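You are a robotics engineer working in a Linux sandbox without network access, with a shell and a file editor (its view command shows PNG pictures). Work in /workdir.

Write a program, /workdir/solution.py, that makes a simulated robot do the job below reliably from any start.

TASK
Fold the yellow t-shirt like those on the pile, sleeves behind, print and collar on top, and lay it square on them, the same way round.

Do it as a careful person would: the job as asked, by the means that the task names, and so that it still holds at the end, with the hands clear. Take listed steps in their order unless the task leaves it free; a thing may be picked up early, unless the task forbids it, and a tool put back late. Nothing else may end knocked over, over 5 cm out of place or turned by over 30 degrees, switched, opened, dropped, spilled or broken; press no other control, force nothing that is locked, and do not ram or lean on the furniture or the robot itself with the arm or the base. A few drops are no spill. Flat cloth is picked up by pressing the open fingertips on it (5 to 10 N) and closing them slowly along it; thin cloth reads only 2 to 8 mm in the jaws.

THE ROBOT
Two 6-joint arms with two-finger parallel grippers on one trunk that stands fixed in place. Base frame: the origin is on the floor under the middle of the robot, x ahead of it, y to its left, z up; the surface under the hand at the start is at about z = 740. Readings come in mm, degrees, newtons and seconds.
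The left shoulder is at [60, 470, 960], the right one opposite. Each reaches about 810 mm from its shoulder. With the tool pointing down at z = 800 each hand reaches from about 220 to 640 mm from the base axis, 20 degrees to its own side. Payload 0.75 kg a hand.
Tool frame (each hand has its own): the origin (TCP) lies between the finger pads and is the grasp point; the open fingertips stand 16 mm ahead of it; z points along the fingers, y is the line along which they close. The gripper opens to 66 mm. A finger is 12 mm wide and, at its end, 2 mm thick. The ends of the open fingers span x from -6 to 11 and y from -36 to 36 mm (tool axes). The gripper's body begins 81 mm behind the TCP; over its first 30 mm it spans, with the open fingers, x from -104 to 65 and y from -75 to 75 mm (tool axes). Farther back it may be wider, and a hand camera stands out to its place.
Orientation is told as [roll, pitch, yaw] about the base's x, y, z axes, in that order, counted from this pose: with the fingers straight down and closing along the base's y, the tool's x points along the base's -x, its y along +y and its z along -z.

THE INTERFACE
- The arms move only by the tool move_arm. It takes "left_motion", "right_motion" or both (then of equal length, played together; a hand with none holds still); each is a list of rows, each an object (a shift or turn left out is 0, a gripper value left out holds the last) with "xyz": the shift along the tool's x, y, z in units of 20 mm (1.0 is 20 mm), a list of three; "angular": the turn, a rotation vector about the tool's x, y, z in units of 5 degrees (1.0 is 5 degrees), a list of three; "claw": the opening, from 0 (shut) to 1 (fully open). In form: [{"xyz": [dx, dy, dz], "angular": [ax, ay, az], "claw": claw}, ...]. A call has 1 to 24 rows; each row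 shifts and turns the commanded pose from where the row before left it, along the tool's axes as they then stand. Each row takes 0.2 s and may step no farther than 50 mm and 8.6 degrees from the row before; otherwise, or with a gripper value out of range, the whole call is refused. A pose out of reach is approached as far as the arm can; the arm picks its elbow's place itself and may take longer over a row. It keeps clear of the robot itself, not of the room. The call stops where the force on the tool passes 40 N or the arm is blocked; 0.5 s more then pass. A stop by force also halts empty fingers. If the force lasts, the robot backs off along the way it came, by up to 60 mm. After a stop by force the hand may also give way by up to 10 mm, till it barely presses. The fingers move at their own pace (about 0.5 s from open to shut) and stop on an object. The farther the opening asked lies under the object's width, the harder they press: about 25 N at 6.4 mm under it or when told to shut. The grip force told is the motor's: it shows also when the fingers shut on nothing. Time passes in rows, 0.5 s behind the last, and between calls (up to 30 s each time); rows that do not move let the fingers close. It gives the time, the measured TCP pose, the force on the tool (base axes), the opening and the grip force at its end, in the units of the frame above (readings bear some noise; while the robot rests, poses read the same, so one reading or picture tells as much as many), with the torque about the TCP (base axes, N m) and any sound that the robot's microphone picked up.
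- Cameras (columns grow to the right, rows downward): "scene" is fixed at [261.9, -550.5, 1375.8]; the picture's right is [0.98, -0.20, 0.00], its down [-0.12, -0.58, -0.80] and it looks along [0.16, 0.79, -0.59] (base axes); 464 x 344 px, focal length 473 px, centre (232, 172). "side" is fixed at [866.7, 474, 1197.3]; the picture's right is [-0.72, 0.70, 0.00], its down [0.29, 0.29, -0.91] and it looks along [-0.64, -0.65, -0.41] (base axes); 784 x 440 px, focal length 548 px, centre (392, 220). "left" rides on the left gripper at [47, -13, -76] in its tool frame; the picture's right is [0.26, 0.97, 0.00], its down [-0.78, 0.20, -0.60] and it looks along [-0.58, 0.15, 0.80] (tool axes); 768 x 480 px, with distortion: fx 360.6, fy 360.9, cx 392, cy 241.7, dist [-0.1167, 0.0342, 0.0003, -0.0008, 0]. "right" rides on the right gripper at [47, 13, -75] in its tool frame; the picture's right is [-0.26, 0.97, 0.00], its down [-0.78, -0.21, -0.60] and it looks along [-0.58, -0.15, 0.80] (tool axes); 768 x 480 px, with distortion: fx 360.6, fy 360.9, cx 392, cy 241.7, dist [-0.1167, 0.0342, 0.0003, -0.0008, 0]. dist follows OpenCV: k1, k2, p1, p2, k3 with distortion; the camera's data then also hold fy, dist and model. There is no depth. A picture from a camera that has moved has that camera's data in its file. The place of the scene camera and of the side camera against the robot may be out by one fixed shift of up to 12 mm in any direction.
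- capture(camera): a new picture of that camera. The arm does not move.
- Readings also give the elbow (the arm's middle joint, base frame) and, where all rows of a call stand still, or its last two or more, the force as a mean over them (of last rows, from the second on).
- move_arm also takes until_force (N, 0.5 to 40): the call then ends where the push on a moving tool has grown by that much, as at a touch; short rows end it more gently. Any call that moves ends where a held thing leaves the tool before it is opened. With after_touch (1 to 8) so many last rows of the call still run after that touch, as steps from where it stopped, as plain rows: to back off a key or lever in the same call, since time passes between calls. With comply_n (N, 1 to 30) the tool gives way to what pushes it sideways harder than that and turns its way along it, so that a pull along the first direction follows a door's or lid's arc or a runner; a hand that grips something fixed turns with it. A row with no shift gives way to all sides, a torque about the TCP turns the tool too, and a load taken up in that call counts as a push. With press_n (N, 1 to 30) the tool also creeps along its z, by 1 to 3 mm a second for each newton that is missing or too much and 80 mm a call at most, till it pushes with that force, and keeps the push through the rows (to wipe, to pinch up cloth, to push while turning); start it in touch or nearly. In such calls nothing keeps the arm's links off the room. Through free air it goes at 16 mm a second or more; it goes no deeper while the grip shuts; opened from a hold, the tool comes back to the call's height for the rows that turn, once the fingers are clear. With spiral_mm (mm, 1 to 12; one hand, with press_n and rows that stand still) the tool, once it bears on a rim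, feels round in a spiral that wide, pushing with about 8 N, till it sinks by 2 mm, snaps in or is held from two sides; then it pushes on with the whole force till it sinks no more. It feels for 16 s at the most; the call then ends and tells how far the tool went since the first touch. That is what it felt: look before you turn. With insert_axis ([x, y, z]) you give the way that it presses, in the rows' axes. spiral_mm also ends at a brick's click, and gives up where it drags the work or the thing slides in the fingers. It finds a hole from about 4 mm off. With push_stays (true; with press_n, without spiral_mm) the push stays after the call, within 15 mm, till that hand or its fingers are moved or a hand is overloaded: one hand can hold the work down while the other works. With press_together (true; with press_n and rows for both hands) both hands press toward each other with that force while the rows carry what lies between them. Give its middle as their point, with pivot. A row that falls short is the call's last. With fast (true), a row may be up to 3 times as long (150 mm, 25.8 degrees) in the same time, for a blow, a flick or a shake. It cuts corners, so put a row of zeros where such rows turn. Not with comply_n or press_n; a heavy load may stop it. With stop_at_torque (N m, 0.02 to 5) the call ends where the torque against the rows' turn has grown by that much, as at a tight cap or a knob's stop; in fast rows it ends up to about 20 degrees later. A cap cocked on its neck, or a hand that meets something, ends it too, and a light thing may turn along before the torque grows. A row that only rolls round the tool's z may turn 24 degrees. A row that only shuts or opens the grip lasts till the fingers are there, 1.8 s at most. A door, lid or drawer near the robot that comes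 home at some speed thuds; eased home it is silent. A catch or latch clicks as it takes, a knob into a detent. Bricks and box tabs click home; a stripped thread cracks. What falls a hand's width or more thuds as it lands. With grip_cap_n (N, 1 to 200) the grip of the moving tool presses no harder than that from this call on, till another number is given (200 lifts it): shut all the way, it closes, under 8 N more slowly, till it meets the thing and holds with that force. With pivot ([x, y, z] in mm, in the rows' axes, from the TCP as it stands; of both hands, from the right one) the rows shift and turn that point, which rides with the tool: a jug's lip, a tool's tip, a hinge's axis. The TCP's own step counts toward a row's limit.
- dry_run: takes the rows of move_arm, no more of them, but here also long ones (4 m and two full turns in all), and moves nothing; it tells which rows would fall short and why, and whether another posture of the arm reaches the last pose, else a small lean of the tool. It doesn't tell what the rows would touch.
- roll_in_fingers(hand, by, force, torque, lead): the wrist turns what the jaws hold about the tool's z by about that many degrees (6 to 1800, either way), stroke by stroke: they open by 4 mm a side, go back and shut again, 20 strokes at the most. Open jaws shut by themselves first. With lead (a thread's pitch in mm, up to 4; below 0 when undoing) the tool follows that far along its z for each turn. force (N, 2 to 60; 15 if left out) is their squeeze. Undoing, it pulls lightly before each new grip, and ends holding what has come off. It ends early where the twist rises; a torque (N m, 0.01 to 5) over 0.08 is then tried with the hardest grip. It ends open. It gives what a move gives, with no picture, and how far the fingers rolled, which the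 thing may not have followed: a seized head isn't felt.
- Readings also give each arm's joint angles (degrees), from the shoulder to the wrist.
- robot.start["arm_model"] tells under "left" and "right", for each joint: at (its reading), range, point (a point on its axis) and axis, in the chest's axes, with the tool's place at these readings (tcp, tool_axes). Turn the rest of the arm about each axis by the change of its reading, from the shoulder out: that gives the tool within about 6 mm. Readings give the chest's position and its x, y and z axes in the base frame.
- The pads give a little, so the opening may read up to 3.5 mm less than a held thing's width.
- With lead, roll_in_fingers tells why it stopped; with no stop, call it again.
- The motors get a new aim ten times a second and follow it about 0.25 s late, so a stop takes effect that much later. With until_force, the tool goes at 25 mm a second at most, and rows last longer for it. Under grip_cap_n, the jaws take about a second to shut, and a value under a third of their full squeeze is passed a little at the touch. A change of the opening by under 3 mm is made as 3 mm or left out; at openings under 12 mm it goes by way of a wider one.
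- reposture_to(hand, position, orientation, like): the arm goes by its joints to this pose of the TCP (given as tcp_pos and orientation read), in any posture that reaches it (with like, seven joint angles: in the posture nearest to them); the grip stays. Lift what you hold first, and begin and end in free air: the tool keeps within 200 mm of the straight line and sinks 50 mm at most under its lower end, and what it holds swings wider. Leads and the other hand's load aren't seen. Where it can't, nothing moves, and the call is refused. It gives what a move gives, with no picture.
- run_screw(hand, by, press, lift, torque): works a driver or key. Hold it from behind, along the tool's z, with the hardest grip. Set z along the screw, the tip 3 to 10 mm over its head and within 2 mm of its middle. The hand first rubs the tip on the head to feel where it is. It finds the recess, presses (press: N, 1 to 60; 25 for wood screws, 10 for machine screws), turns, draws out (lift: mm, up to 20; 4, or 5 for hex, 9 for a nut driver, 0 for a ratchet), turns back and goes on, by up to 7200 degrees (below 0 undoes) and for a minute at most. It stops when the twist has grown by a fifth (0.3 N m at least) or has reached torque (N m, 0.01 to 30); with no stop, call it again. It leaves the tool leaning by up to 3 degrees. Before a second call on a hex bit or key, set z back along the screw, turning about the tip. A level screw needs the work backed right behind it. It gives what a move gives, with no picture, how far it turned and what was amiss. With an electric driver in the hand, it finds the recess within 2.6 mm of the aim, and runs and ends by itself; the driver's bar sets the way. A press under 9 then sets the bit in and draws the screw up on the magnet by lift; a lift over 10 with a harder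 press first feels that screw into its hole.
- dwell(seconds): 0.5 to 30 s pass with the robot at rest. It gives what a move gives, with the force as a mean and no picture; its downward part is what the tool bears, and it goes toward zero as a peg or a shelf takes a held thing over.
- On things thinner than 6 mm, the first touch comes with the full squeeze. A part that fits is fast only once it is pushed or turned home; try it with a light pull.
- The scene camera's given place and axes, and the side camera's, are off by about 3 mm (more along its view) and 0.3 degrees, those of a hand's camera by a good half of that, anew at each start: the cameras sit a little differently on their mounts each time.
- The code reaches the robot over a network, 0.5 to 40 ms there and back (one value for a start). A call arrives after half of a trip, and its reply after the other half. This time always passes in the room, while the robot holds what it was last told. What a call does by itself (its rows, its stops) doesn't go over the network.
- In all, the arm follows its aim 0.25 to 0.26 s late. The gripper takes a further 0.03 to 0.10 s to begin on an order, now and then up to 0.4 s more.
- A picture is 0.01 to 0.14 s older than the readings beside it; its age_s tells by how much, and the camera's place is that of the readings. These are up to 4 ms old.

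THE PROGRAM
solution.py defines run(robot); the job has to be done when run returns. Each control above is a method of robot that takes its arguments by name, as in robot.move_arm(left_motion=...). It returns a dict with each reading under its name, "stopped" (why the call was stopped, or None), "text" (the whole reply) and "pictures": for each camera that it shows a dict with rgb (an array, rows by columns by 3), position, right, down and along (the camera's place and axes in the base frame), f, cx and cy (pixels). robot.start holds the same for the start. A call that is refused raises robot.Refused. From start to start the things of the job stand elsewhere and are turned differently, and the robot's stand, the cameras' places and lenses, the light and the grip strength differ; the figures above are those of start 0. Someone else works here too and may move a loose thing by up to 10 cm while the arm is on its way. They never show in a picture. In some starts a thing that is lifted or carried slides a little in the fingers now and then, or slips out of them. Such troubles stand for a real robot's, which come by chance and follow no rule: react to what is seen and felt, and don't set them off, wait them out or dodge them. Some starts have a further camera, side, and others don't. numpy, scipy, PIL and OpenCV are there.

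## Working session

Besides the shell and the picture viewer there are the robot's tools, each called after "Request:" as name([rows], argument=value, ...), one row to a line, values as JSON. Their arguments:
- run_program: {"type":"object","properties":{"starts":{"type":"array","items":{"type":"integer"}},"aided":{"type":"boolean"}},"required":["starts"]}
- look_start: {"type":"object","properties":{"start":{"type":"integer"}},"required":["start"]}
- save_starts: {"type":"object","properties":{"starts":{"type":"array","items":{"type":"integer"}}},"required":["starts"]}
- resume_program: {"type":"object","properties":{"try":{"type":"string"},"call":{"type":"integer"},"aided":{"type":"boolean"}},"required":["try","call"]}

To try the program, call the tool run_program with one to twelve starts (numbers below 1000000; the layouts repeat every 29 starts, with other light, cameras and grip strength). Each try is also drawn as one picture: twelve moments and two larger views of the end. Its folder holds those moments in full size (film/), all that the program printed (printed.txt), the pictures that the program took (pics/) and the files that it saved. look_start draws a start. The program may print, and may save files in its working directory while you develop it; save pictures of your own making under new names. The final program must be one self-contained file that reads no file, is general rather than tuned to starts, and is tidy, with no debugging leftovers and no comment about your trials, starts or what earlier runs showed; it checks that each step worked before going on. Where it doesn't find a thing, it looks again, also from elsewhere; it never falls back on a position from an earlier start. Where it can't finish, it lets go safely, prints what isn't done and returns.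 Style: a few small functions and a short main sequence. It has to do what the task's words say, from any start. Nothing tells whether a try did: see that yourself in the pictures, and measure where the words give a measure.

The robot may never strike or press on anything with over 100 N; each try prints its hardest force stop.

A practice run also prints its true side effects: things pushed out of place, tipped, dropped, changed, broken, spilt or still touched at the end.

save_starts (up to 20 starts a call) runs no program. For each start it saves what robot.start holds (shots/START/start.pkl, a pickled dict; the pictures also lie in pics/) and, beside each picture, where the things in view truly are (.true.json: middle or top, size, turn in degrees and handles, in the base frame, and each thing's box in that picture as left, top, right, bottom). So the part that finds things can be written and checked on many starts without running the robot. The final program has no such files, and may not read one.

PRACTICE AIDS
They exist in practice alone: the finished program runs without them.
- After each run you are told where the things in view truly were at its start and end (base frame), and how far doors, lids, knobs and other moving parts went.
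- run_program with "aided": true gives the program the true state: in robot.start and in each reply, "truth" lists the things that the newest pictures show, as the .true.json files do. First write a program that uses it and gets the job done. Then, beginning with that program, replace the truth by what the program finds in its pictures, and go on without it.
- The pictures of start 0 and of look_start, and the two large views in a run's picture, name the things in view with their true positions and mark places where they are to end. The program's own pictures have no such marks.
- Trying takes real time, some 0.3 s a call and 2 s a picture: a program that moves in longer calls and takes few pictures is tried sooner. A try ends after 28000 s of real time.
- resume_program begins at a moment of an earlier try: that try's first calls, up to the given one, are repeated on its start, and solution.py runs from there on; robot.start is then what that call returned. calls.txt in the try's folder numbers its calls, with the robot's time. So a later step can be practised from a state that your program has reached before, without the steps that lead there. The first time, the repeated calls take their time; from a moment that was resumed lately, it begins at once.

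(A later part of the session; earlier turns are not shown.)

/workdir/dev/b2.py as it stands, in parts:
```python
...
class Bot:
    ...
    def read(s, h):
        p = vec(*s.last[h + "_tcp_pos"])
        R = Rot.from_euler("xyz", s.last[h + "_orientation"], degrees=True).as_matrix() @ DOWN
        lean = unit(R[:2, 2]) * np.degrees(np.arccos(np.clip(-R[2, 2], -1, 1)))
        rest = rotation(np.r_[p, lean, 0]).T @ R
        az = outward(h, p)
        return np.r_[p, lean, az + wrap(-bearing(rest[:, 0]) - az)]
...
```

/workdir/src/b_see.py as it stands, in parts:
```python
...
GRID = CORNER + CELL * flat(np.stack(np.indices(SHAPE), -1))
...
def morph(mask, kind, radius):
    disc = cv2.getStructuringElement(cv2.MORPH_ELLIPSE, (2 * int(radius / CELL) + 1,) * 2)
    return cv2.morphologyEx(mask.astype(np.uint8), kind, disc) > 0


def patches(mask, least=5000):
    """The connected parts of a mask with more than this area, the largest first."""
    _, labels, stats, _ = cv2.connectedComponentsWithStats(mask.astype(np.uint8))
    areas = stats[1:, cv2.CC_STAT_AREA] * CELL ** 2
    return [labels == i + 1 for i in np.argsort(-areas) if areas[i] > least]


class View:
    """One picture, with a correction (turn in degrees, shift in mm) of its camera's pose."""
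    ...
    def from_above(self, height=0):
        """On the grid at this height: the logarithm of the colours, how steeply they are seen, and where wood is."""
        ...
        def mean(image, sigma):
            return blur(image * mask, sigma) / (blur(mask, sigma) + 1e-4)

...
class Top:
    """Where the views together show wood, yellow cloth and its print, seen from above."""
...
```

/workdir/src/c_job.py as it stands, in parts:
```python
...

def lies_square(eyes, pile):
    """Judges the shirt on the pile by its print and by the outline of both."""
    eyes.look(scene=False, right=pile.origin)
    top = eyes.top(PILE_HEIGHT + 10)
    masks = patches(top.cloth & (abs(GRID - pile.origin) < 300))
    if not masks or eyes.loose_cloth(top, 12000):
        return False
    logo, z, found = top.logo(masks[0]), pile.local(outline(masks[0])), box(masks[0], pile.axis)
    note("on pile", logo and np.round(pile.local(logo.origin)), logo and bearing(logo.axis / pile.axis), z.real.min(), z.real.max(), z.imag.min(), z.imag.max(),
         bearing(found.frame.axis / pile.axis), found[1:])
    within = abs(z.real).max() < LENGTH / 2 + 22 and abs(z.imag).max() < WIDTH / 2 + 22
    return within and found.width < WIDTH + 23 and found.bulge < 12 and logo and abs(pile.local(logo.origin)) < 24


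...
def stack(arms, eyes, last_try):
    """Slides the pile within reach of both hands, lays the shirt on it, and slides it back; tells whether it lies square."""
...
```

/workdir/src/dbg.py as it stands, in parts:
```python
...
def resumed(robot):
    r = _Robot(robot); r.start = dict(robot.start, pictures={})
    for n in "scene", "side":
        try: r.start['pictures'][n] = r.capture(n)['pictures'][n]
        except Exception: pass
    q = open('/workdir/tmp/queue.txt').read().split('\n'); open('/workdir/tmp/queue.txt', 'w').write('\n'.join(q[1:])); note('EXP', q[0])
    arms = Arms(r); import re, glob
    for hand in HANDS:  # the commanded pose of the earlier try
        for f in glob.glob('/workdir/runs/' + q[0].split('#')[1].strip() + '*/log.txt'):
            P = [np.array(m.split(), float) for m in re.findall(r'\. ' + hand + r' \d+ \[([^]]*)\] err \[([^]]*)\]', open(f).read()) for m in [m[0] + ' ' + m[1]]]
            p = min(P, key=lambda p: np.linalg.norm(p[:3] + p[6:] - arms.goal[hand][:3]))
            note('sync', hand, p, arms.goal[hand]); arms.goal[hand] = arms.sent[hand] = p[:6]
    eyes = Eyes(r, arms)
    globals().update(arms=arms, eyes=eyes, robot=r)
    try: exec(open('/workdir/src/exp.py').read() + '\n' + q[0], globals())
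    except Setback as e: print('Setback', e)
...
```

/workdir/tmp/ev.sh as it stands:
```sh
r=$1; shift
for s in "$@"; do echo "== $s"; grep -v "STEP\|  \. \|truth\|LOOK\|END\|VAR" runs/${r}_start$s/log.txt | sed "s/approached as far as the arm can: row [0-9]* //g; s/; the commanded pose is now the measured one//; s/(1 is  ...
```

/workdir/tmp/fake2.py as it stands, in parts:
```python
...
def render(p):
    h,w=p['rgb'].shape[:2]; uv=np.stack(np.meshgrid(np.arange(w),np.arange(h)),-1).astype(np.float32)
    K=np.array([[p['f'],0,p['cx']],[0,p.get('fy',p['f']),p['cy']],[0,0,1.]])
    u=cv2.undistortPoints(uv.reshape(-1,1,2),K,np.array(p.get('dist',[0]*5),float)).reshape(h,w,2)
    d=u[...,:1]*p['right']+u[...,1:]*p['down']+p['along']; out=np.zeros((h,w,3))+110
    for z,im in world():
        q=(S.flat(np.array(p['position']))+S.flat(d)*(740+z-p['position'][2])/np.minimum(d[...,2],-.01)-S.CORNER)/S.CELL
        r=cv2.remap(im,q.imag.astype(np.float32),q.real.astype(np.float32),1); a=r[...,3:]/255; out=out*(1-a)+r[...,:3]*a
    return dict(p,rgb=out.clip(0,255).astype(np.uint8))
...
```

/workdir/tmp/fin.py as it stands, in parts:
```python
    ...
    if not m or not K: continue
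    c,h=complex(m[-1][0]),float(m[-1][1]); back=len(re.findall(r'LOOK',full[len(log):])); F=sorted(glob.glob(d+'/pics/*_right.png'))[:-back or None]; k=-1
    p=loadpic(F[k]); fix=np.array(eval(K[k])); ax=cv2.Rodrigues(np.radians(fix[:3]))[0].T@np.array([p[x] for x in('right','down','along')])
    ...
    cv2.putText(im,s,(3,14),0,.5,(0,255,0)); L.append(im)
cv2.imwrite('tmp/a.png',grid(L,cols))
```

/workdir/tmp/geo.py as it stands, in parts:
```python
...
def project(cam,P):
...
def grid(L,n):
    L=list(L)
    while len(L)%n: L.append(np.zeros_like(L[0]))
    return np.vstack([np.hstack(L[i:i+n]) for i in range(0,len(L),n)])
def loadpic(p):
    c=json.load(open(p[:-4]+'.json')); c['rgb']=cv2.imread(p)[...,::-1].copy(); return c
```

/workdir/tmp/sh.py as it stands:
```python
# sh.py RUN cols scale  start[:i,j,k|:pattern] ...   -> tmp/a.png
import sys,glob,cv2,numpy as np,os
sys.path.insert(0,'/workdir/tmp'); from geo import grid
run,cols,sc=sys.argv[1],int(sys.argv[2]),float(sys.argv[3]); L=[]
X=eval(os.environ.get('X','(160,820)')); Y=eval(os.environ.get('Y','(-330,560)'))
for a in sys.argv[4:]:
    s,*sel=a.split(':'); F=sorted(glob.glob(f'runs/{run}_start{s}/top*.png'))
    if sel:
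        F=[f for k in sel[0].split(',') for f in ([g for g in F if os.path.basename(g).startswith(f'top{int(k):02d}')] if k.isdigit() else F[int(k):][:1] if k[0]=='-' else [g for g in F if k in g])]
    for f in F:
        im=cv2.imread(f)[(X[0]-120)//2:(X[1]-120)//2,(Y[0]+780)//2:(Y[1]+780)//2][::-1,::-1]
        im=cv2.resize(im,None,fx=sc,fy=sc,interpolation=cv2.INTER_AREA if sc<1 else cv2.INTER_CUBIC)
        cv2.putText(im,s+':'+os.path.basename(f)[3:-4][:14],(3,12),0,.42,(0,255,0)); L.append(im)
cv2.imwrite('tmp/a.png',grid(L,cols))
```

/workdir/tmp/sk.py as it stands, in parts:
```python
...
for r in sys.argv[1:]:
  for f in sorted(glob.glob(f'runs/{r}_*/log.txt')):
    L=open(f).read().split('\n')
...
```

```bash
cd /workdir; grep -v "LOOK\|STEP\|\. left" runs/054_start4/log.txt | sed "s/.*truth {'centre'/truth {/; s/'corners.*'top_z'/top/" | cut -c1-230; cat > tmp/fs.py <<'EOF'
# fs.py RUNDIR place heading: every look at the shirt on the pile
import sys,glob,re,cv2,numpy as np,os
sys.path.insert(0,'/workdir/tmp'); from geo import *
L=[]; sc=1.1
for a in sys.argv[1:]:
    r,c,h=a.split(','); c,h=complex(c),float(h); d=glob.glob(f'runs/{r}_*')[0]; log=open(d+'/log.txt').read()
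    K=re.findall(r'LOOK \d+ \w+ fix \[(\[[^]]*\])',log); N=re.findall(r'LOOK \d+ (\w+) fix',log); F=sorted(glob.glob(d+'/pics/*_right.png'))[-len(K):]
    for f,k,n in zip(F,K,N):
        if n!='lies_square': continue
        p=loadpic(f); fix=np.array(eval(k)); ax=cv2.Rodrigues(np.radians(fix[:3]))[0].T@np.array([p[x] for x in('right','down','along')])
        p.update(position=p['position']+fix[3:],right=ax[0],down=ax[1],along=ax[2])
        R=165; i,j=np.indices((int(2*R*sc),)*2); z=c+np.exp(1j*np.radians(h))*((R-i/sc)+1j*(R-j/sc))
        uv=np.nan_to_num(project(p,np.stack([z.real,z.imag,np.full(z.shape,793.)],-1)),nan=-9).astype('f4')
        im=cv2.remap(p['rgb'],uv[...,0],uv[...,1],cv2.INTER_CUBIC)[...,::-1].copy(); im=np.clip(im*(215/np.percentile(im[...,2],90)),0,255).astype('u1')
        for g,col in (0,(255,255,255)),(25,(0,0,255)): cv2.rectangle(im,(int((R-107-g)*sc),int((R-122-g)*sc)),(int((R+107+g)*sc),int((R+122+g)*sc)),col,1)
        cv2.putText(im,r,(3,14),0,.5,(0,255,0)); L.append(im)
cv2.imwrite('tmp/a.png',grid(L,min(len(L),5)))
EOF
python3 tmp/fs.py 054,427-174j,11.8
```

```text
0s #0 clock 00:12:26
0s #2 EXP try_nudges(Frame(427-174j, heading(11.8)), (-8+22j, 10, 46), (25j, 0, 41), (-25j, 0, 52)) # 053_start4
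0s #2 sync left [ 530.  445. 1270.   36.   -2. -163.   -3.    4.   -6.] [ 527.4  449.1 1264.6   35.1   -2.5 -162.1]
0s #2 sync right [ 517. -389. 1270.   35.    6.  170.   -3.   -1.   -1.] [ 513.9 -390.  1269.2   34.9    6.8  169.4]
174s #3   . right 3 [ 550. -635. 1270.   41.  -14.  141.] err [-1. -3. -5.] F [-7.  2. -6.] w 66.1
177s #6   . right 3 [ 517. -389. 1270.   35.    6.  170.] err [ 2. -0. -6.] F [9. 2. 9.] w 66.1
truth {: [426.0, -174.0, 794.0], top: 820.0, 'own_corners': [[521.0, -77.0, 786.0], [515.0, -222.0, 792.0], [486.0, -138.0, 802.0], [485.0, -208.0, 786.0]], 'lies_open': 0.29, 'neck': [552.0, -172.0, 782.0]} []
177s #7 on pile (16-18j) 7.2 -137.6 136.0 -123.5 104.9 -8.3 (249.9 222.0 3.9)
180s #8   . right 7 [ 431. -171.  892.    0.    0.   35.] err [ 1. -2.  2.] F [-5. -5. -0.] w 66.1
181s #9   . right 2 [ 431. -171.  830.    0.    0.   35.] err [5. 1. 7.] F [0. 0. 3.] w 66.1
182s #10   . right 3 [ 426. -172.  795.    0.    0.   35.] err [10.  2. 11.] F [1. 0. 8.] w 66.1
183s #11   . right 3 [ 413. -151.  795.    0.    0.   45.] err [18. -9. 10.] F [-2. -8.  9.] w 65.5
184s #12   . right 2 [ 413. -151.  875.    0.    0.   45.] err [  1.  -1. -12.] F [ 0. -1. -4.] w 66.1
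186s #13   . right 6 [ 517. -389. 1270.   35.    6.  170.] err [-2. -2. -4.] F [ -8.  -1. -10.] w 66.1
truth {: [426.0, -173.0, 794.0], top: 821.0, 'own_corners': [[521.0, -77.0, 786.0], [515.0, -222.0, 793.0], [485.0, -138.0, 800.0], [485.0, -208.0, 786.0]], 'lies_open': 0.29, 'neck': [551.0, -171.0, 783.0]} []
186s #14 on pile (14-11j) -13.8 -136.2 135.2 -126.6 105.3 -7.6 (250.9 221.7 4.5)
189s #15   . right 7 [ 431. -171.  887.    0.    0.   40.] err [ 1. -1.  1.] F [-7. -5. -0.] w 66.1
190s #16   . right 2 [ 431. -171.  825.    0.    0.   40.] err [5. 2. 6.] F [1. 0. 2.] w 66.1
191s #17   . right 3 [ 426. -173.  791.    0.    0.   40.] err [11.  4. 13.] F [ 1. -1. 14.] w 66.1
192s #18   . right 3 [ 421. -148.  791.    0.    0.   40.] err [ 17. -13.  13.] F [ -5. -11.  14.] w 65.5
193s #19   . right 2 [ 421. -148.  871.    0.    0.   40.] err [ -1.  -3. -11.] F [ 0. -1. -3.] w 66.1
195s #20   . right 7 [ 517. -389. 1270.   35.    6.  170.] err [-1. -6. -2.] F [-6. -1. -8.] w 66.1
truth {: [426.0, -171.0, 794.0], top: 821.0, 'own_corners': [[521.0, -76.0, 786.0], [515.0, -222.0, 793.0], [485.0, -137.0, 799.0], [486.0, -208.0, 786.0]], 'lies_open': 0.29, 'neck': [551.0, -169.0, 783.0]} []
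195s #21 on pile (14-6j) -23.4 -134.9 135.3 -123.8 105.7 -7.0 (251.8 221.2 4.3)
198s #22   . right 7 [ 431. -171.  898.    0.    0.   38.] err [ 1. -4.  3.] F [-7. -6. -1.] w 66.1
199s #23   . right 2 [ 431. -171.  836.    0.    0.   38.] err [7. 1. 6.] F [1. 1. 3.] w 66.1
200s #24   . right 3 [ 424. -172.  802.    0.    0.   38.] err [8. 0. 7.] F [ 1. -0.  3.] w 66.1
201s #25   . right 3 [ 429. -197.  802.    0.    0.   38.] err [ 1. 12.  2.] F [5. 7. 4.] w 66.1
202s #26   . right 2 [ 429. -197.  882.    0.    0.   38.] err [ -1.  -0. -13.] F [ 1.  0. -4.] w 66.1
204s #27   . right 7 [ 517. -389. 1270.   35.    6.  170.] err [-3. -3. -2.] F [-8. -1. -8.] w 66.1
truth {: [425.0, -174.0, 793.0], top: 820.0, 'own_corners': [[522.0, -76.0, 787.0], [515.0, -224.0, 792.0], [482.0, -139.0, 797.0], [485.0, -208.0, 786.0]], 'lies_open': 0.29, 'neck': [550.0, -171.0, 783.0]} []
204s #28 on pile (9-21j) -12.3 -137.6 132.4 -127.9 106.0 -8.1 (249.1 223.4 3.8)
204s #28 END 00:14:02
```

View /workdir/tmp/a.png

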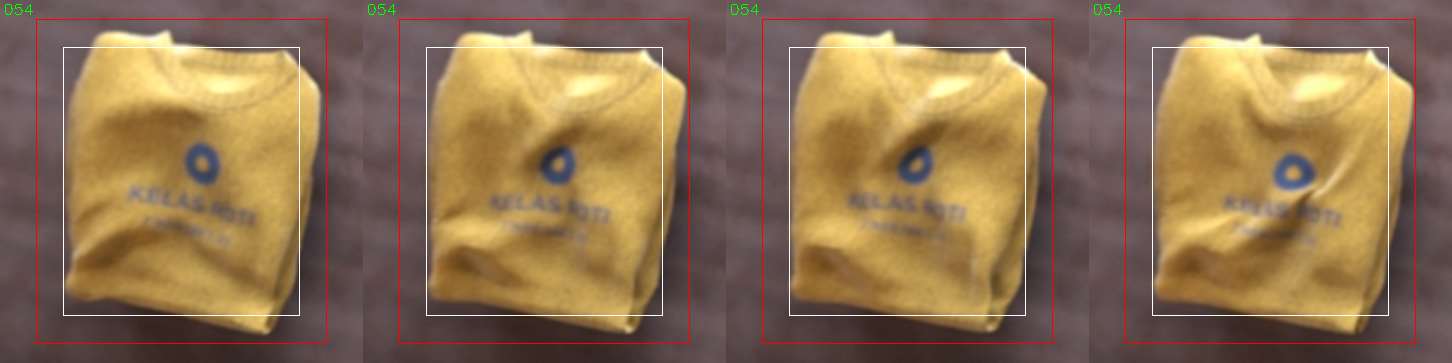

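```bash
cd /workdir && cat > tmp/sk.py <<'EOF'
import glob,re,sys,numpy as np
R=[]
for r in sys.argv[1:]:
  for f in sorted(glob.glob(f'runs/{r}_*/log.txt')):
    L=open(f).read().split('\n')
    for i in [i for i,l in enumerate(L) if 'STEP lay_on_pile' in l]:
        M={'left':[],'right':[]}; res=None; t2=None
        b=[l for l in L[:i] if ' bundle ' in l][-1].split(); p=[l for l in L[:i] if ' clear ' in l][-1].split()
        T=lambda l:eval(l[l.index('{'):l.index('}')+1])
        t=[l for l in L[:i] if 'truth {' in l]; t=t and T(t[-1])
        for l in L[i:]:
            m=re.search(r'\. (\w+) (\d+) \[([^]]*)\] err \[([^]]*)\].* w (\S+)',l)
            if m and float(m[5])<12: M[m[1]].append(np.r_[np.array(m[3].split(),float),np.array(m[4].split(),float),float(m[5])])
            if 'truth {' in l: t2=T(l)
            if 'on pile' in l: res=l.split(); break
            if 'SETBACK' in l: break
        if not res or res[4]=='None': continue
        B=lambda z:-(z-complex(b[3]))/np.exp(1j*np.radians(float(b[4]))); P=lambda z:(z-complex(p[4]))/np.exp(1j*np.radians(float(p[5])))
        xy=lambda q:complex(q[0]+q[6],q[1]+q[7]); Lb=float(b[5][1:])
        bite=[B(xy([q for q in M[h] if q[2]<790][-1 if 0 else 0]))-Lb/2 for h in M]; end=[P(xy([q for q in M[h] if q[2]<830][-1])) for h in M]
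        c=lambda z:f'({z.real:4.0f},{z.imag:4.0f})'
        fb=sorted([B(complex(*q[:2]))-Lb/2 for q in t['corners']],key=lambda z:-z.real)[:2]; fb.sort(key=lambda z:-z.imag)
        fp=sorted([P(complex(*q[:2])) for q in t2['corners']],key=lambda z:z.real); fs=sorted(fp[2:],key=lambda z:-z.imag); fp=sorted(fp[:2],key=lambda z:-z.imag)
        print(f[5:-8].replace('_start',':').ljust(7),'fold',*map(c,fb),'bite',*map(c,bite),'end',*map(c,end),'fold',*map(c,fp),'sh',*map(c,fs),M['left'][1][9],M['right'][1][9],res[-4])
EOF
python3 tmp/sk.py 052 053
```

```text
052:0   fold ( -19, 104) (   1, -86) bite ( -11,  53) ( -12, -57) end (-102,  57) (-103, -58) fold (-126,  96) (-123, -84) sh (  89, 127) (  77,-104) 4.2 6.3 1.8
052:10  fold ( -11,  97) (  -5, -76) bite (  -9,  56) (  -7, -57) end (-111,  56) (-112, -56) fold (-112,  87) (-118, -85) sh (  99, 107) ( 113, -88) 3.4 4.9 0.2
052:11  fold ( -16,  98) (  -5,-105) bite (  -8,  49) ( -11, -58) end (-102,  55) (-100, -64) fold (-103,  82) (-113,-105) sh ( 116, 108) ( 135, -69) 3.3 4.1 -0.9
052:12  fold (  -3,  81) (  -3, -84) bite (  -8,  53) (  -6, -55) end (-100,  58) ( -99, -58) fold (-111,  88) (-116, -90) sh ( 102,  91) (  93, -90) 4.3 6.2 -3.0
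052:22  fold (  -5,  96) (  -1, -85) bite (  -9,  52) (  -6, -58) end (-102,  54) ( -99, -60) fold (-135,  79) (-115, -97) sh (  82, 103) ( 106, -97) 6.3 6.0 2.6
052:5   fold (   2,  97) (   1, -80) bite ( -11,  56) ( -11, -52) end (-104,  53) (-106, -58) fold (-105, 100) (-124, -72) sh ( 114,  89) (  84, -98) 5.3 4.6 -3.5
052:6   fold ( -10,  87) (  -4, -91) bite (  -9,  55) ( -12, -56) end (-107,  58) (-108, -60) fold (-116,  71) (-110, -98) sh ( 102, 131) ( 116,-119) 5.7 2.4 6.2
052:7   fold (  -7,  91) ( -11, -86) bite ( -12,  52) (  -8, -61) end (-101,  58) (-102, -62) fold (-114,  92) (-111, -79) sh ( 104, 102) (  96,-103) 6.6 3.5 -0.8
052:8   fold (  -8,  98) (  -8, -80) bite ( -11,  55) (  -7, -60) end (-106,  57) (-103, -62) fold (-117,  99) (-128, -62) sh ( 101, 103) (  89, -97) 6.0 4.5 -1.5
053:1   fold (  -9, 103) (  -5, -77) bite (  -7,  57) ( -13, -53) end ( -97,  49) ( -95, -61) fold (-114,  88) (-138, -77) sh ( 123,  82) ( 118, -87) 5.5 6.5 -6.9
053:13  fold ( -10,  96) (  -6, -86) bite (  -7,  53) ( -12, -56) end (-107,  53) (-105, -59) fold (-103,  84) (-130, -87) sh ( 119, 110) (  77,-125) 3.1 4.2 -4.4
053:14  fold (   2,  94) (  -4, -76) bite (  -8,  55) (  -9, -56) end ( -96,  52) (-101, -61) fold (-118,  84) (-127, -83) sh ( 123,  71) (  89,-106) 5.8 7.0 -3.1
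053:15  fold ( -12,  92) ( -11, -95) bite ( -11,  55) ( -16, -55) end ( -97,  51) ( -96, -61) fold ( -99,  83) (-118,-102) sh ( 130,  71) (  86,-102) 5.3 4.9 -4.3
053:17  fold ( -11, 111) (  -5, -86) bite (  -9,  58) (  -4, -53) end ( -92,  52) ( -95, -61) fold ( -88, 107) (-124, -73) sh ( 127,  87) (  85,-115) 4.7 6.2 -7.3
053:2   fold ( -20,  99) (  -2, -85) bite ( -11,  55) ( -10, -55) end ( -99,  53) ( -99, -58) fold (-114,  91) (-132, -82) sh (  99,  92) (  82,-106) 8.4 5.6 -3.5
053:20  fold ( -12, 108) (  -2, -83) bite ( -11,  55) (  -9, -57) end (-103,  51) (-100, -60) fold ( -90, 100) (-126, -84) sh ( 113, 133) ( 108,-105) 2.4 5.9 -11.3
053:21  fold (  -7,  87) (   2, -82) bite (  -5,  52) ( -12, -58) end (-106,  50) (-103, -60) fold (-140,  58) (-130, -85) sh (  74, 107) (  84, -92) 6.6 5.3 3.5
053:3   fold ( -15, 105) ( -21, -89) bite (  -7,  53) ( -13, -60) end ( -96,  51) ( -98, -59) fold (-111,  98) (-109, -95) sh ( 114, 111) ( 118,-100) 5.6 4.2 2.0
053:4   fold (  -5, 100) (  -2, -89) bite ( -10,  55) ( -11, -56) end (-100,  48) (-100, -61) fold ( -94, 102) (-131, -79) sh ( 131,  75) ( 108,-100) 4.5 5.9 -8.1
```

```bash
cd /workdir && cat > tmp/sk2.py <<'EOF'
import glob,re,sys,numpy as np
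for r in sys.argv[1:]:
  for f in sorted(glob.glob(f'runs/{r}_*/log.txt')):
    L=open(f).read().split('\n')
    for i in [i for i,l in enumerate(L) if 'STEP lay_on_pile' in l]:
        M={'left':[],'right':[]}; res=None
        for l in L[i:]:
            m=re.search(r'\. (\w+) (\d+) \[([^]]*)\] err \[([^]]*)\] F \[([^]]*)\] w (\S+)',l)
            if m: M[m[1]].append(np.r_[np.array(m[3].split()+m[4].split()+m[5].split(),float),float(m[6])])
            if 'on pile' in l: res=l.split(); break
            if 'SETBACK' in l: break
        if not res: continue
        o=[]
        for h in M:
            k=[j for j,q in enumerate(M[h]) if q[12]<12][0]; a,b,c=M[h][k-1],M[h][k],M[h][k+1]
            o.append(f"{h[0]} n{k} tilt {abs(complex(a[3],a[4])):2.0f} yaw {a[5]:4.0f} z {a[2]:.0f}{a[8]:+3.0f} Fz {a[11]:3.0f} {b[11]:3.0f} w {b[12]} {c[12]}")
        print(f[5:-8].replace('_start',':').ljust(7),*o,res[-4],sep=' | ')
EOF
python3 tmp/sk2.py 048 052 053
```

```text
048:10  | l n3 tilt 20 yaw -103 z 748+15 Fz  14   9 w 0.0 52.5 | r n3 tilt 20 yaw   77 z 748+12 Fz   6   5 w 5.5 5.2 | -149.0
048:11  | l n3 tilt 20 yaw  -91 z 747+23 Fz  21  16 w 3.3 2.8 | r n3 tilt 31 yaw   89 z 744+17 Fz   5   8 w 3.2 2.8 | -125.3
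048:18  | l n3 tilt 20 yaw  -89 z 749+17 Fz  14  12 w 6.4 5.1 | r n3 tilt 27 yaw   91 z 749+10 Fz   7   6 w 4.5 4.5 | -145.2
048:22  | l n3 tilt 20 yaw  -99 z 751+17 Fz  15  12 w 3.3 3.0 | r n3 tilt 20 yaw   81 z 753+12 Fz  10   8 w 5.4 5.1 | -142.0
048:28  | l n3 tilt 20 yaw  -88 z 746+22 Fz  20  14 w 6.5 6.1 | r n3 tilt 26 yaw   92 z 752+14 Fz   9   9 w 4.2 3.8 | -150.1
048:6   | l n3 tilt 20 yaw  -93 z 748+18 Fz  15  12 w 4.6 3.7 | r n3 tilt 29 yaw   87 z 750+10 Fz   6   7 w 6.4 5.9 | -141.4
048:8   | l n3 tilt 20 yaw  -91 z 749+13 Fz  11  10 w 6.5 5.8 | r n3 tilt 25 yaw   89 z 748+15 Fz   8   8 w 4.5 4.2 | -144.8
048:9   | l n3 tilt 20 yaw  -91 z 743+20 Fz  12  10 w 6.5 5.4 | r n3 tilt 33 yaw   89 z 750+15 Fz   8   8 w 5.0 4.6 | -143.8
052:0   | l n3 tilt 38 yaw  -87 z 751+12 Fz  14  10 w 4.8 4.2 | r n3 tilt 45 yaw   73 z 754+11 Fz   7   6 w 6.5 6.3 | 1.8
052:10  | l n3 tilt 38 yaw  -93 z 751+12 Fz  12  10 w 3.6 3.4 | r n3 tilt 46 yaw   87 z 754+14 Fz   5   6 w 5.2 4.9 | 0.2
052:11  | l n3 tilt 38 yaw  -86 z 750+20 Fz  20  15 w 3.7 3.3 | r n3 tilt 46 yaw   74 z 757 +6 Fz   9   7 w 4.3 4.1 | -0.9
052:12  | l n3 tilt 38 yaw  -86 z 748+15 Fz  14   9 w 4.8 4.3 | r n3 tilt 44 yaw   84 z 755+10 Fz   6   6 w 6.4 6.2 | -3.0
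052:22  | l n3 tilt 38 yaw  -90 z 748+19 Fz  17  12 w 6.9 6.3 | r n3 tilt 42 yaw   85 z 758+10 Fz   7   7 w 6.3 6.0 | 2.6
052:5   | l n3 tilt 38 yaw  -86 z 753 +8 Fz   8   6 w 5.3 5.3 | r n3 tilt 46 yaw   74 z 755+12 Fz   6   4 w 5.0 4.6 | -3.5
052:6   | l n3 tilt 38 yaw  -89 z 750+17 Fz  12  11 w 2.0 51.7 | r n3 tilt 46 yaw   66 z 754+12 Fz   5   7 w 2.6 2.4 | 6.2
052:7   | l n3 tilt 38 yaw  -88 z 749+13 Fz   9   8 w 7.0 6.6 | r n3 tilt 48 yaw   77 z 762 +4 Fz   4   4 w 3.5 3.5 | -0.8
052:8   | l n3 tilt 38 yaw  -87 z 751 +9 Fz  10   8 w 6.5 6.0 | r n3 tilt 44 yaw   83 z 760 +7 Fz   7   5 w 4.5 4.5 | -1.5
053:1   | l n3 tilt 38 yaw  -85 z 752+11 Fz  11   8 w 6.5 5.5 | r n3 tilt 47 yaw   70 z 747+26 Fz   9  11 w 6.5 6.5 | -6.9
053:13  | l n3 tilt 38 yaw  -89 z 750+17 Fz  18  12 w 3.1 3.1 | r n3 tilt 41 yaw   76 z 749+18 Fz   6   8 w 4.2 4.2 | -4.4
053:14  | l n3 tilt 38 yaw  -89 z 752 +9 Fz  10   9 w 6.1 5.8 | r n3 tilt 39 yaw   91 z 750+15 Fz   7   7 w 7.2 7.0 | -3.1
053:15  | l n3 tilt 38 yaw  -85 z 750+11 Fz  11   8 w 6.5 5.3 | r n3 tilt 48 yaw   55 z 757 +4 Fz   6   3 w 5.3 4.9 | -4.3
053:17  | l n3 tilt 38 yaw  -91 z 755 +5 Fz   8   6 w 5.3 4.7 | r n3 tilt 43 yaw   89 z 753+24 Fz  11   9 w 6.2 6.2 | -7.3
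053:2   | l n3 tilt 38 yaw  -86 z 750+14 Fz  14  10 w 1.7 52.4 | r n3 tilt 46 yaw   74 z 754+13 Fz   7   7 w 5.9 5.6 | -3.5
053:20  | l n3 tilt 38 yaw  -91 z 749+12 Fz  10  11 w 3.0 2.4 | r n3 tilt 44 yaw   89 z 748+17 Fz   5   9 w 6.5 5.9 | -11.3
053:21  | l n3 tilt 38 yaw  -86 z 751+21 Fz  20  16 w 7.9 6.6 | r n3 tilt 48 yaw   69 z 756 +9 Fz   6   5 w 5.3 5.3 | 3.5
053:3   | l n3 tilt 38 yaw  -92 z 756 +7 Fz   9   7 w 6.2 5.6 | r n3 tilt 42 yaw   83 z 749 +9 Fz   4   4 w 4.2 4.2 | 2.0
053:4   | l n3 tilt 38 yaw  -88 z 749+12 Fz  11  10 w 5.0 4.5 | r n3 tilt 43 yaw   77 z 751+13 Fz   7   8 w 5.9 5.9 | -8.1
```

```bash
cd /workdir && X="(200,760)" Y="(-560,560)" python3 tmp/sh.py 053 4 .8 13:1,2 16:7,8,9,10,11,12,13,14,16,17;  W=120 sh tmp/ev.sh 053 16 | tail -n +8
```

```text
101s #58 !! stopped in row 10 (left hand): the held thing left the tool []
101s #58 SETBACK fold_far_side stopped in row 10 (left hand): the held thing left the tool
118s #68 clear True (408-285j) 16.1 (232.0 209.1 0.9)
137s #81 tail 58.0
156s #92 diagonal True False -118.4 88776.0
180s #107 tail 12.0
199s #118 diagonal True True 153.7 103244.0
222s #133 tail 54.0
241s #144 diagonal True False -137.8 98084.0
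266s #156 flat True (364+268j) -72.3 -91.0 59.2 118.7 (406+180j)
266s #156 SETBACK fold_near_side the hem does not lie open
271s #160 clear False (410-96j) 15.2 (250.6 496.2 61.8)
273s #162 clear True (408-285j) 16.6 (232.3 208.7 2.3)
290s #175 tail 52.0
```

View /workdir/tmp/a.png

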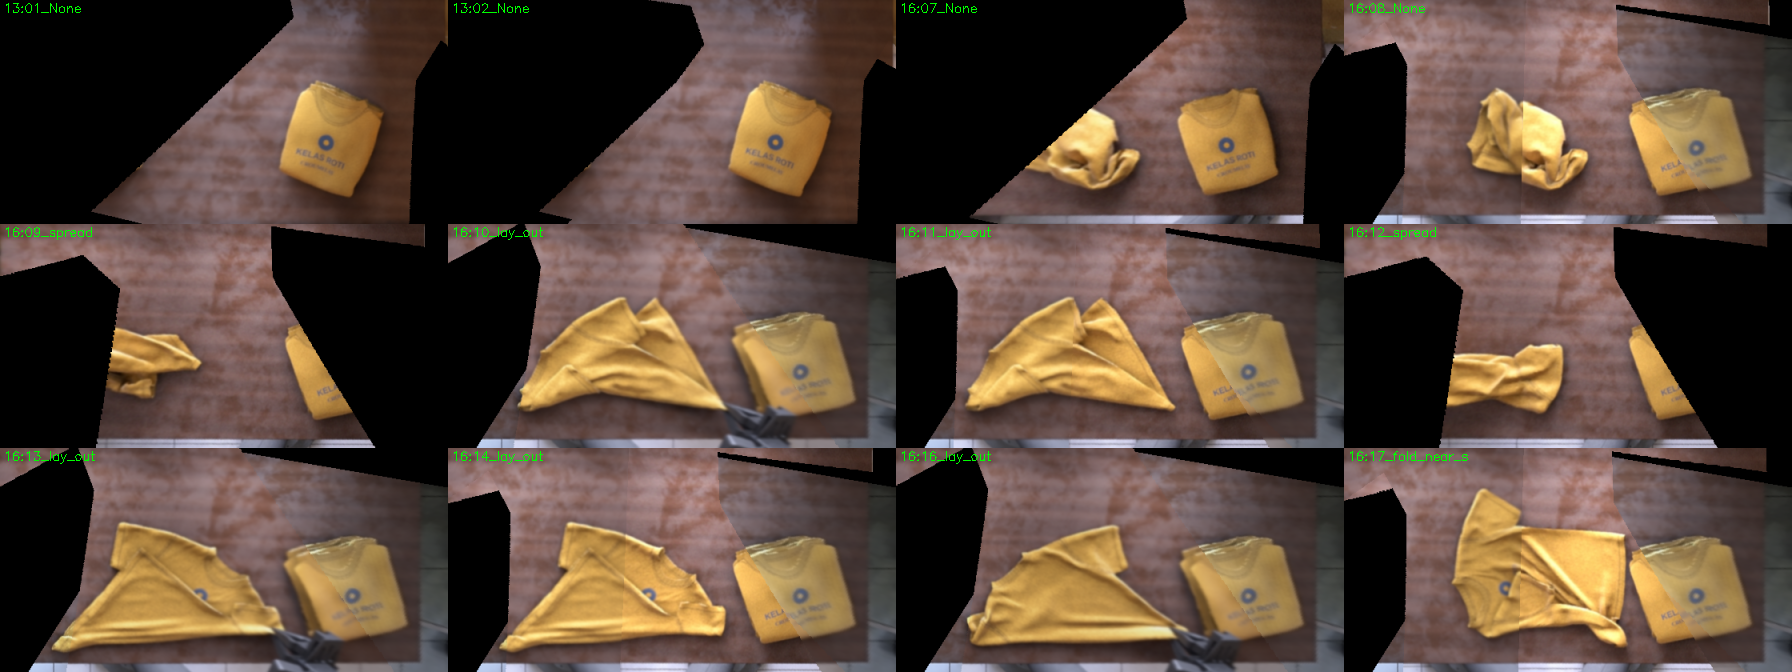

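```bash
cd /workdir && cat tmp/geo.py | head -30; cat > tmp/t6.py <<'EOF'
import sys,glob,numpy as np,cv2
sys.path.insert(0,'/workdir/tmp'); from geo import *
ns={}; exec(open('/workdir/src/a_move.py').read()+open('/workdir/src/b_see.py').read(),ns); globals().update({k:v for k,v in ns.items() if not k.startswith('__')})
L=[]
for r,n in ('053_start13',2),('053_start17',-1),('053_start2',2),('052_start8',2):
    f=sorted(glob.glob(f'/workdir/runs/{r}/pics/*_right.png'))[n]; v=View('right',loadpic(f)); t=Top([v],32 if n>0 else 46)
    c,s,w=v.from_above(32 if n>0 else 46); m=np.median(c[w],axis=0); d=c-m
    P=[p for p in patches(morph(t.cloth,cv2.MORPH_OPEN,12),20000) if GRID[p].mean().imag<-150 and GRID[p].mean().real<700][0]; i,j=np.argwhere(P).mean(0).astype(int)
    print(r,'wood',np.exp(m).round(),'cloth',np.median(d[P],axis=0).round(2)); 
    for k in range(44,76,4): print('   ',2*k,d[i-30,j-k].round(2),(d[i-30,j-k,1]-d[i-30,j-k,2]).round(2),(d[i-30,j-k,0]-d[i-30,j-k,1]).round(2),int(P[i-30,j-k]))
    im=np.clip(np.exp(c)*1.3,0,255).astype('u1')[...,::-1].copy(); cv2.drawContours(im,cv2.findContours(P.astype('u1'),0,1)[0],-1,(0,255,0))
    L.append(cv2.resize(im[i-95:i+95,max(j-95,0):max(j-95,0)+190][::-1,::-1],None,fx=2,fy=2))
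cv2.imwrite('/workdir/tmp/a.png',grid(L,4))
EOF
python3 tmp/t6.py
```

```text
import numpy as np,cv2,json
def project(cam,P):
    d=np.asarray(P,float)-np.asarray(cam['position'])
    z=d@np.asarray(cam['along']); zz=np.where(z>1,z,np.nan)
    x=d@np.asarray(cam['right'])/zz; y=d@np.asarray(cam['down'])/zz
    if 'dist' in cam:
        k1,k2,p1,p2,k3=cam['dist']; r=x*x+y*y; g=1+k1*r+k2*r*r
        g=np.where(r<2.5,g,np.nan)
        x,y=x*g+2*p1*x*y+p2*(r+2*x*x),y*g+p1*(r+2*y*y)+2*p2*x*y
    return np.stack([cam['f']*x+cam['cx'],cam.get('fy',cam['f'])*y+cam['cy']],-1)
def ortho(cam,z=740,res=3,X=(100,1000),Y=(-850,750)):
    xs=np.arange(X[1],X[0],-res);ys=np.arange(Y[1],Y[0],-res)
    xx,yy=np.meshgrid(xs,ys,indexing='ij')
    uv=np.nan_to_num(project(cam,np.stack([xx,yy,np.full(xx.shape,z)],-1)),nan=-9).astype(np.float32)
    return cv2.remap(cam['rgb'],uv[...,0],uv[...,1],cv2.INTER_LINEAR)
def grid(L,n):
    L=list(L)
    while len(L)%n: L.append(np.zeros_like(L[0]))
    return np.vstack([np.hstack(L[i:i+n]) for i in range(0,len(L),n)])
def loadpic(p):
    c=json.load(open(p[:-4]+'.json')); c['rgb']=cv2.imread(p)[...,::-1].copy(); return c
053_start13 wood [109.  87.  85.] cloth [ 0.4  0.3 -0.3]
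    88 [-0.73 -0.98 -1.35] 0.37 0.26 1
    96 [-0.62 -0.88 -1.22] 0.34 0.27 1
    104 [-0.54 -0.78 -1.12] 0.33 0.24 0
    112 [-0.49 -0.75 -1.07] 0.32 0.26 0
    120 [-0.43 -0.68 -1.  ] 0.32 0.25 0
    128 [-0.39 -0.65 -0.96] 0.31 0.27 0
    136 [-0.35 -0.58 -0.89] 0.31 0.23 0
    144 [-0.33 -0.56 -0.86] 0.3 0.23 0
053_start17 wood [128.  96.  88.] cloth [ 0.28  0.15 -0.62]
    88 [ 0.26  0.11 -0.7 ] 0.81 0.15 0
    96 [ 0.27  0.11 -0.76] 0.87 0.16 0
    104 [-0.38 -0.49 -0.84] 0.35 0.1 0
    112 [-0.99 -0.81 -0.71] -0.1 -0.18 0
    120 [-0.99 -0.82 -0.7 ] -0.11 -0.17 0
    128 [-1.04 -0.9  -0.8 ] -0.09 -0.14 0
    136 [-1.46 -1.47 -1.68] 0.22 0.0 0
    144 [-1.44 -1.4  -1.63] 0.23 -0.03 0
053_start2 wood [112.  91.  86.] cloth [ 0.37  0.27 -0.35]
    88 [ 0.11 -0.08 -0.92] 0.83 0.19 1
    96 [-0.88 -1.1  -1.39] 0.29 0.22 0
    104 [-0.75 -0.98 -1.19] 0.22 0.23 0
    112 [-0.68 -0.9  -1.14] 0.24 0.22 0
    120 [-0.61 -0.84 -1.03] 0.19 0.23 0
    128 [-0.56 -0.76 -0.93] 0.17 0.2 0
    136 [-0.48 -0.68 -0.84] 0.17 0.2 0
    144 [-0.44 -0.59 -0.79] 0.2 0.15 0
052_start8 wood [75. 56. 55.] cloth [0.68 0.65 0.01]
    88 [ 0.65  0.58 -0.12] 0.7 0.07 1
    96 [-0.1  -0.35 -1.42] 1.07 0.25 1
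    104 [-0.8  -1.02 -1.38] 0.36 0.22 0
    112 [-0.55 -0.77 -1.02] 0.25 0.22 0
    120 [-0.37 -0.59 -0.78] 0.19 0.22 0
    128 [-0.3  -0.52 -0.71] 0.19 0.22 0
    136 [-0.19 -0.38 -0.53] 0.16 0.19 0
    144 [-0.15 -0.31 -0.45] 0.14 0.16 0
```

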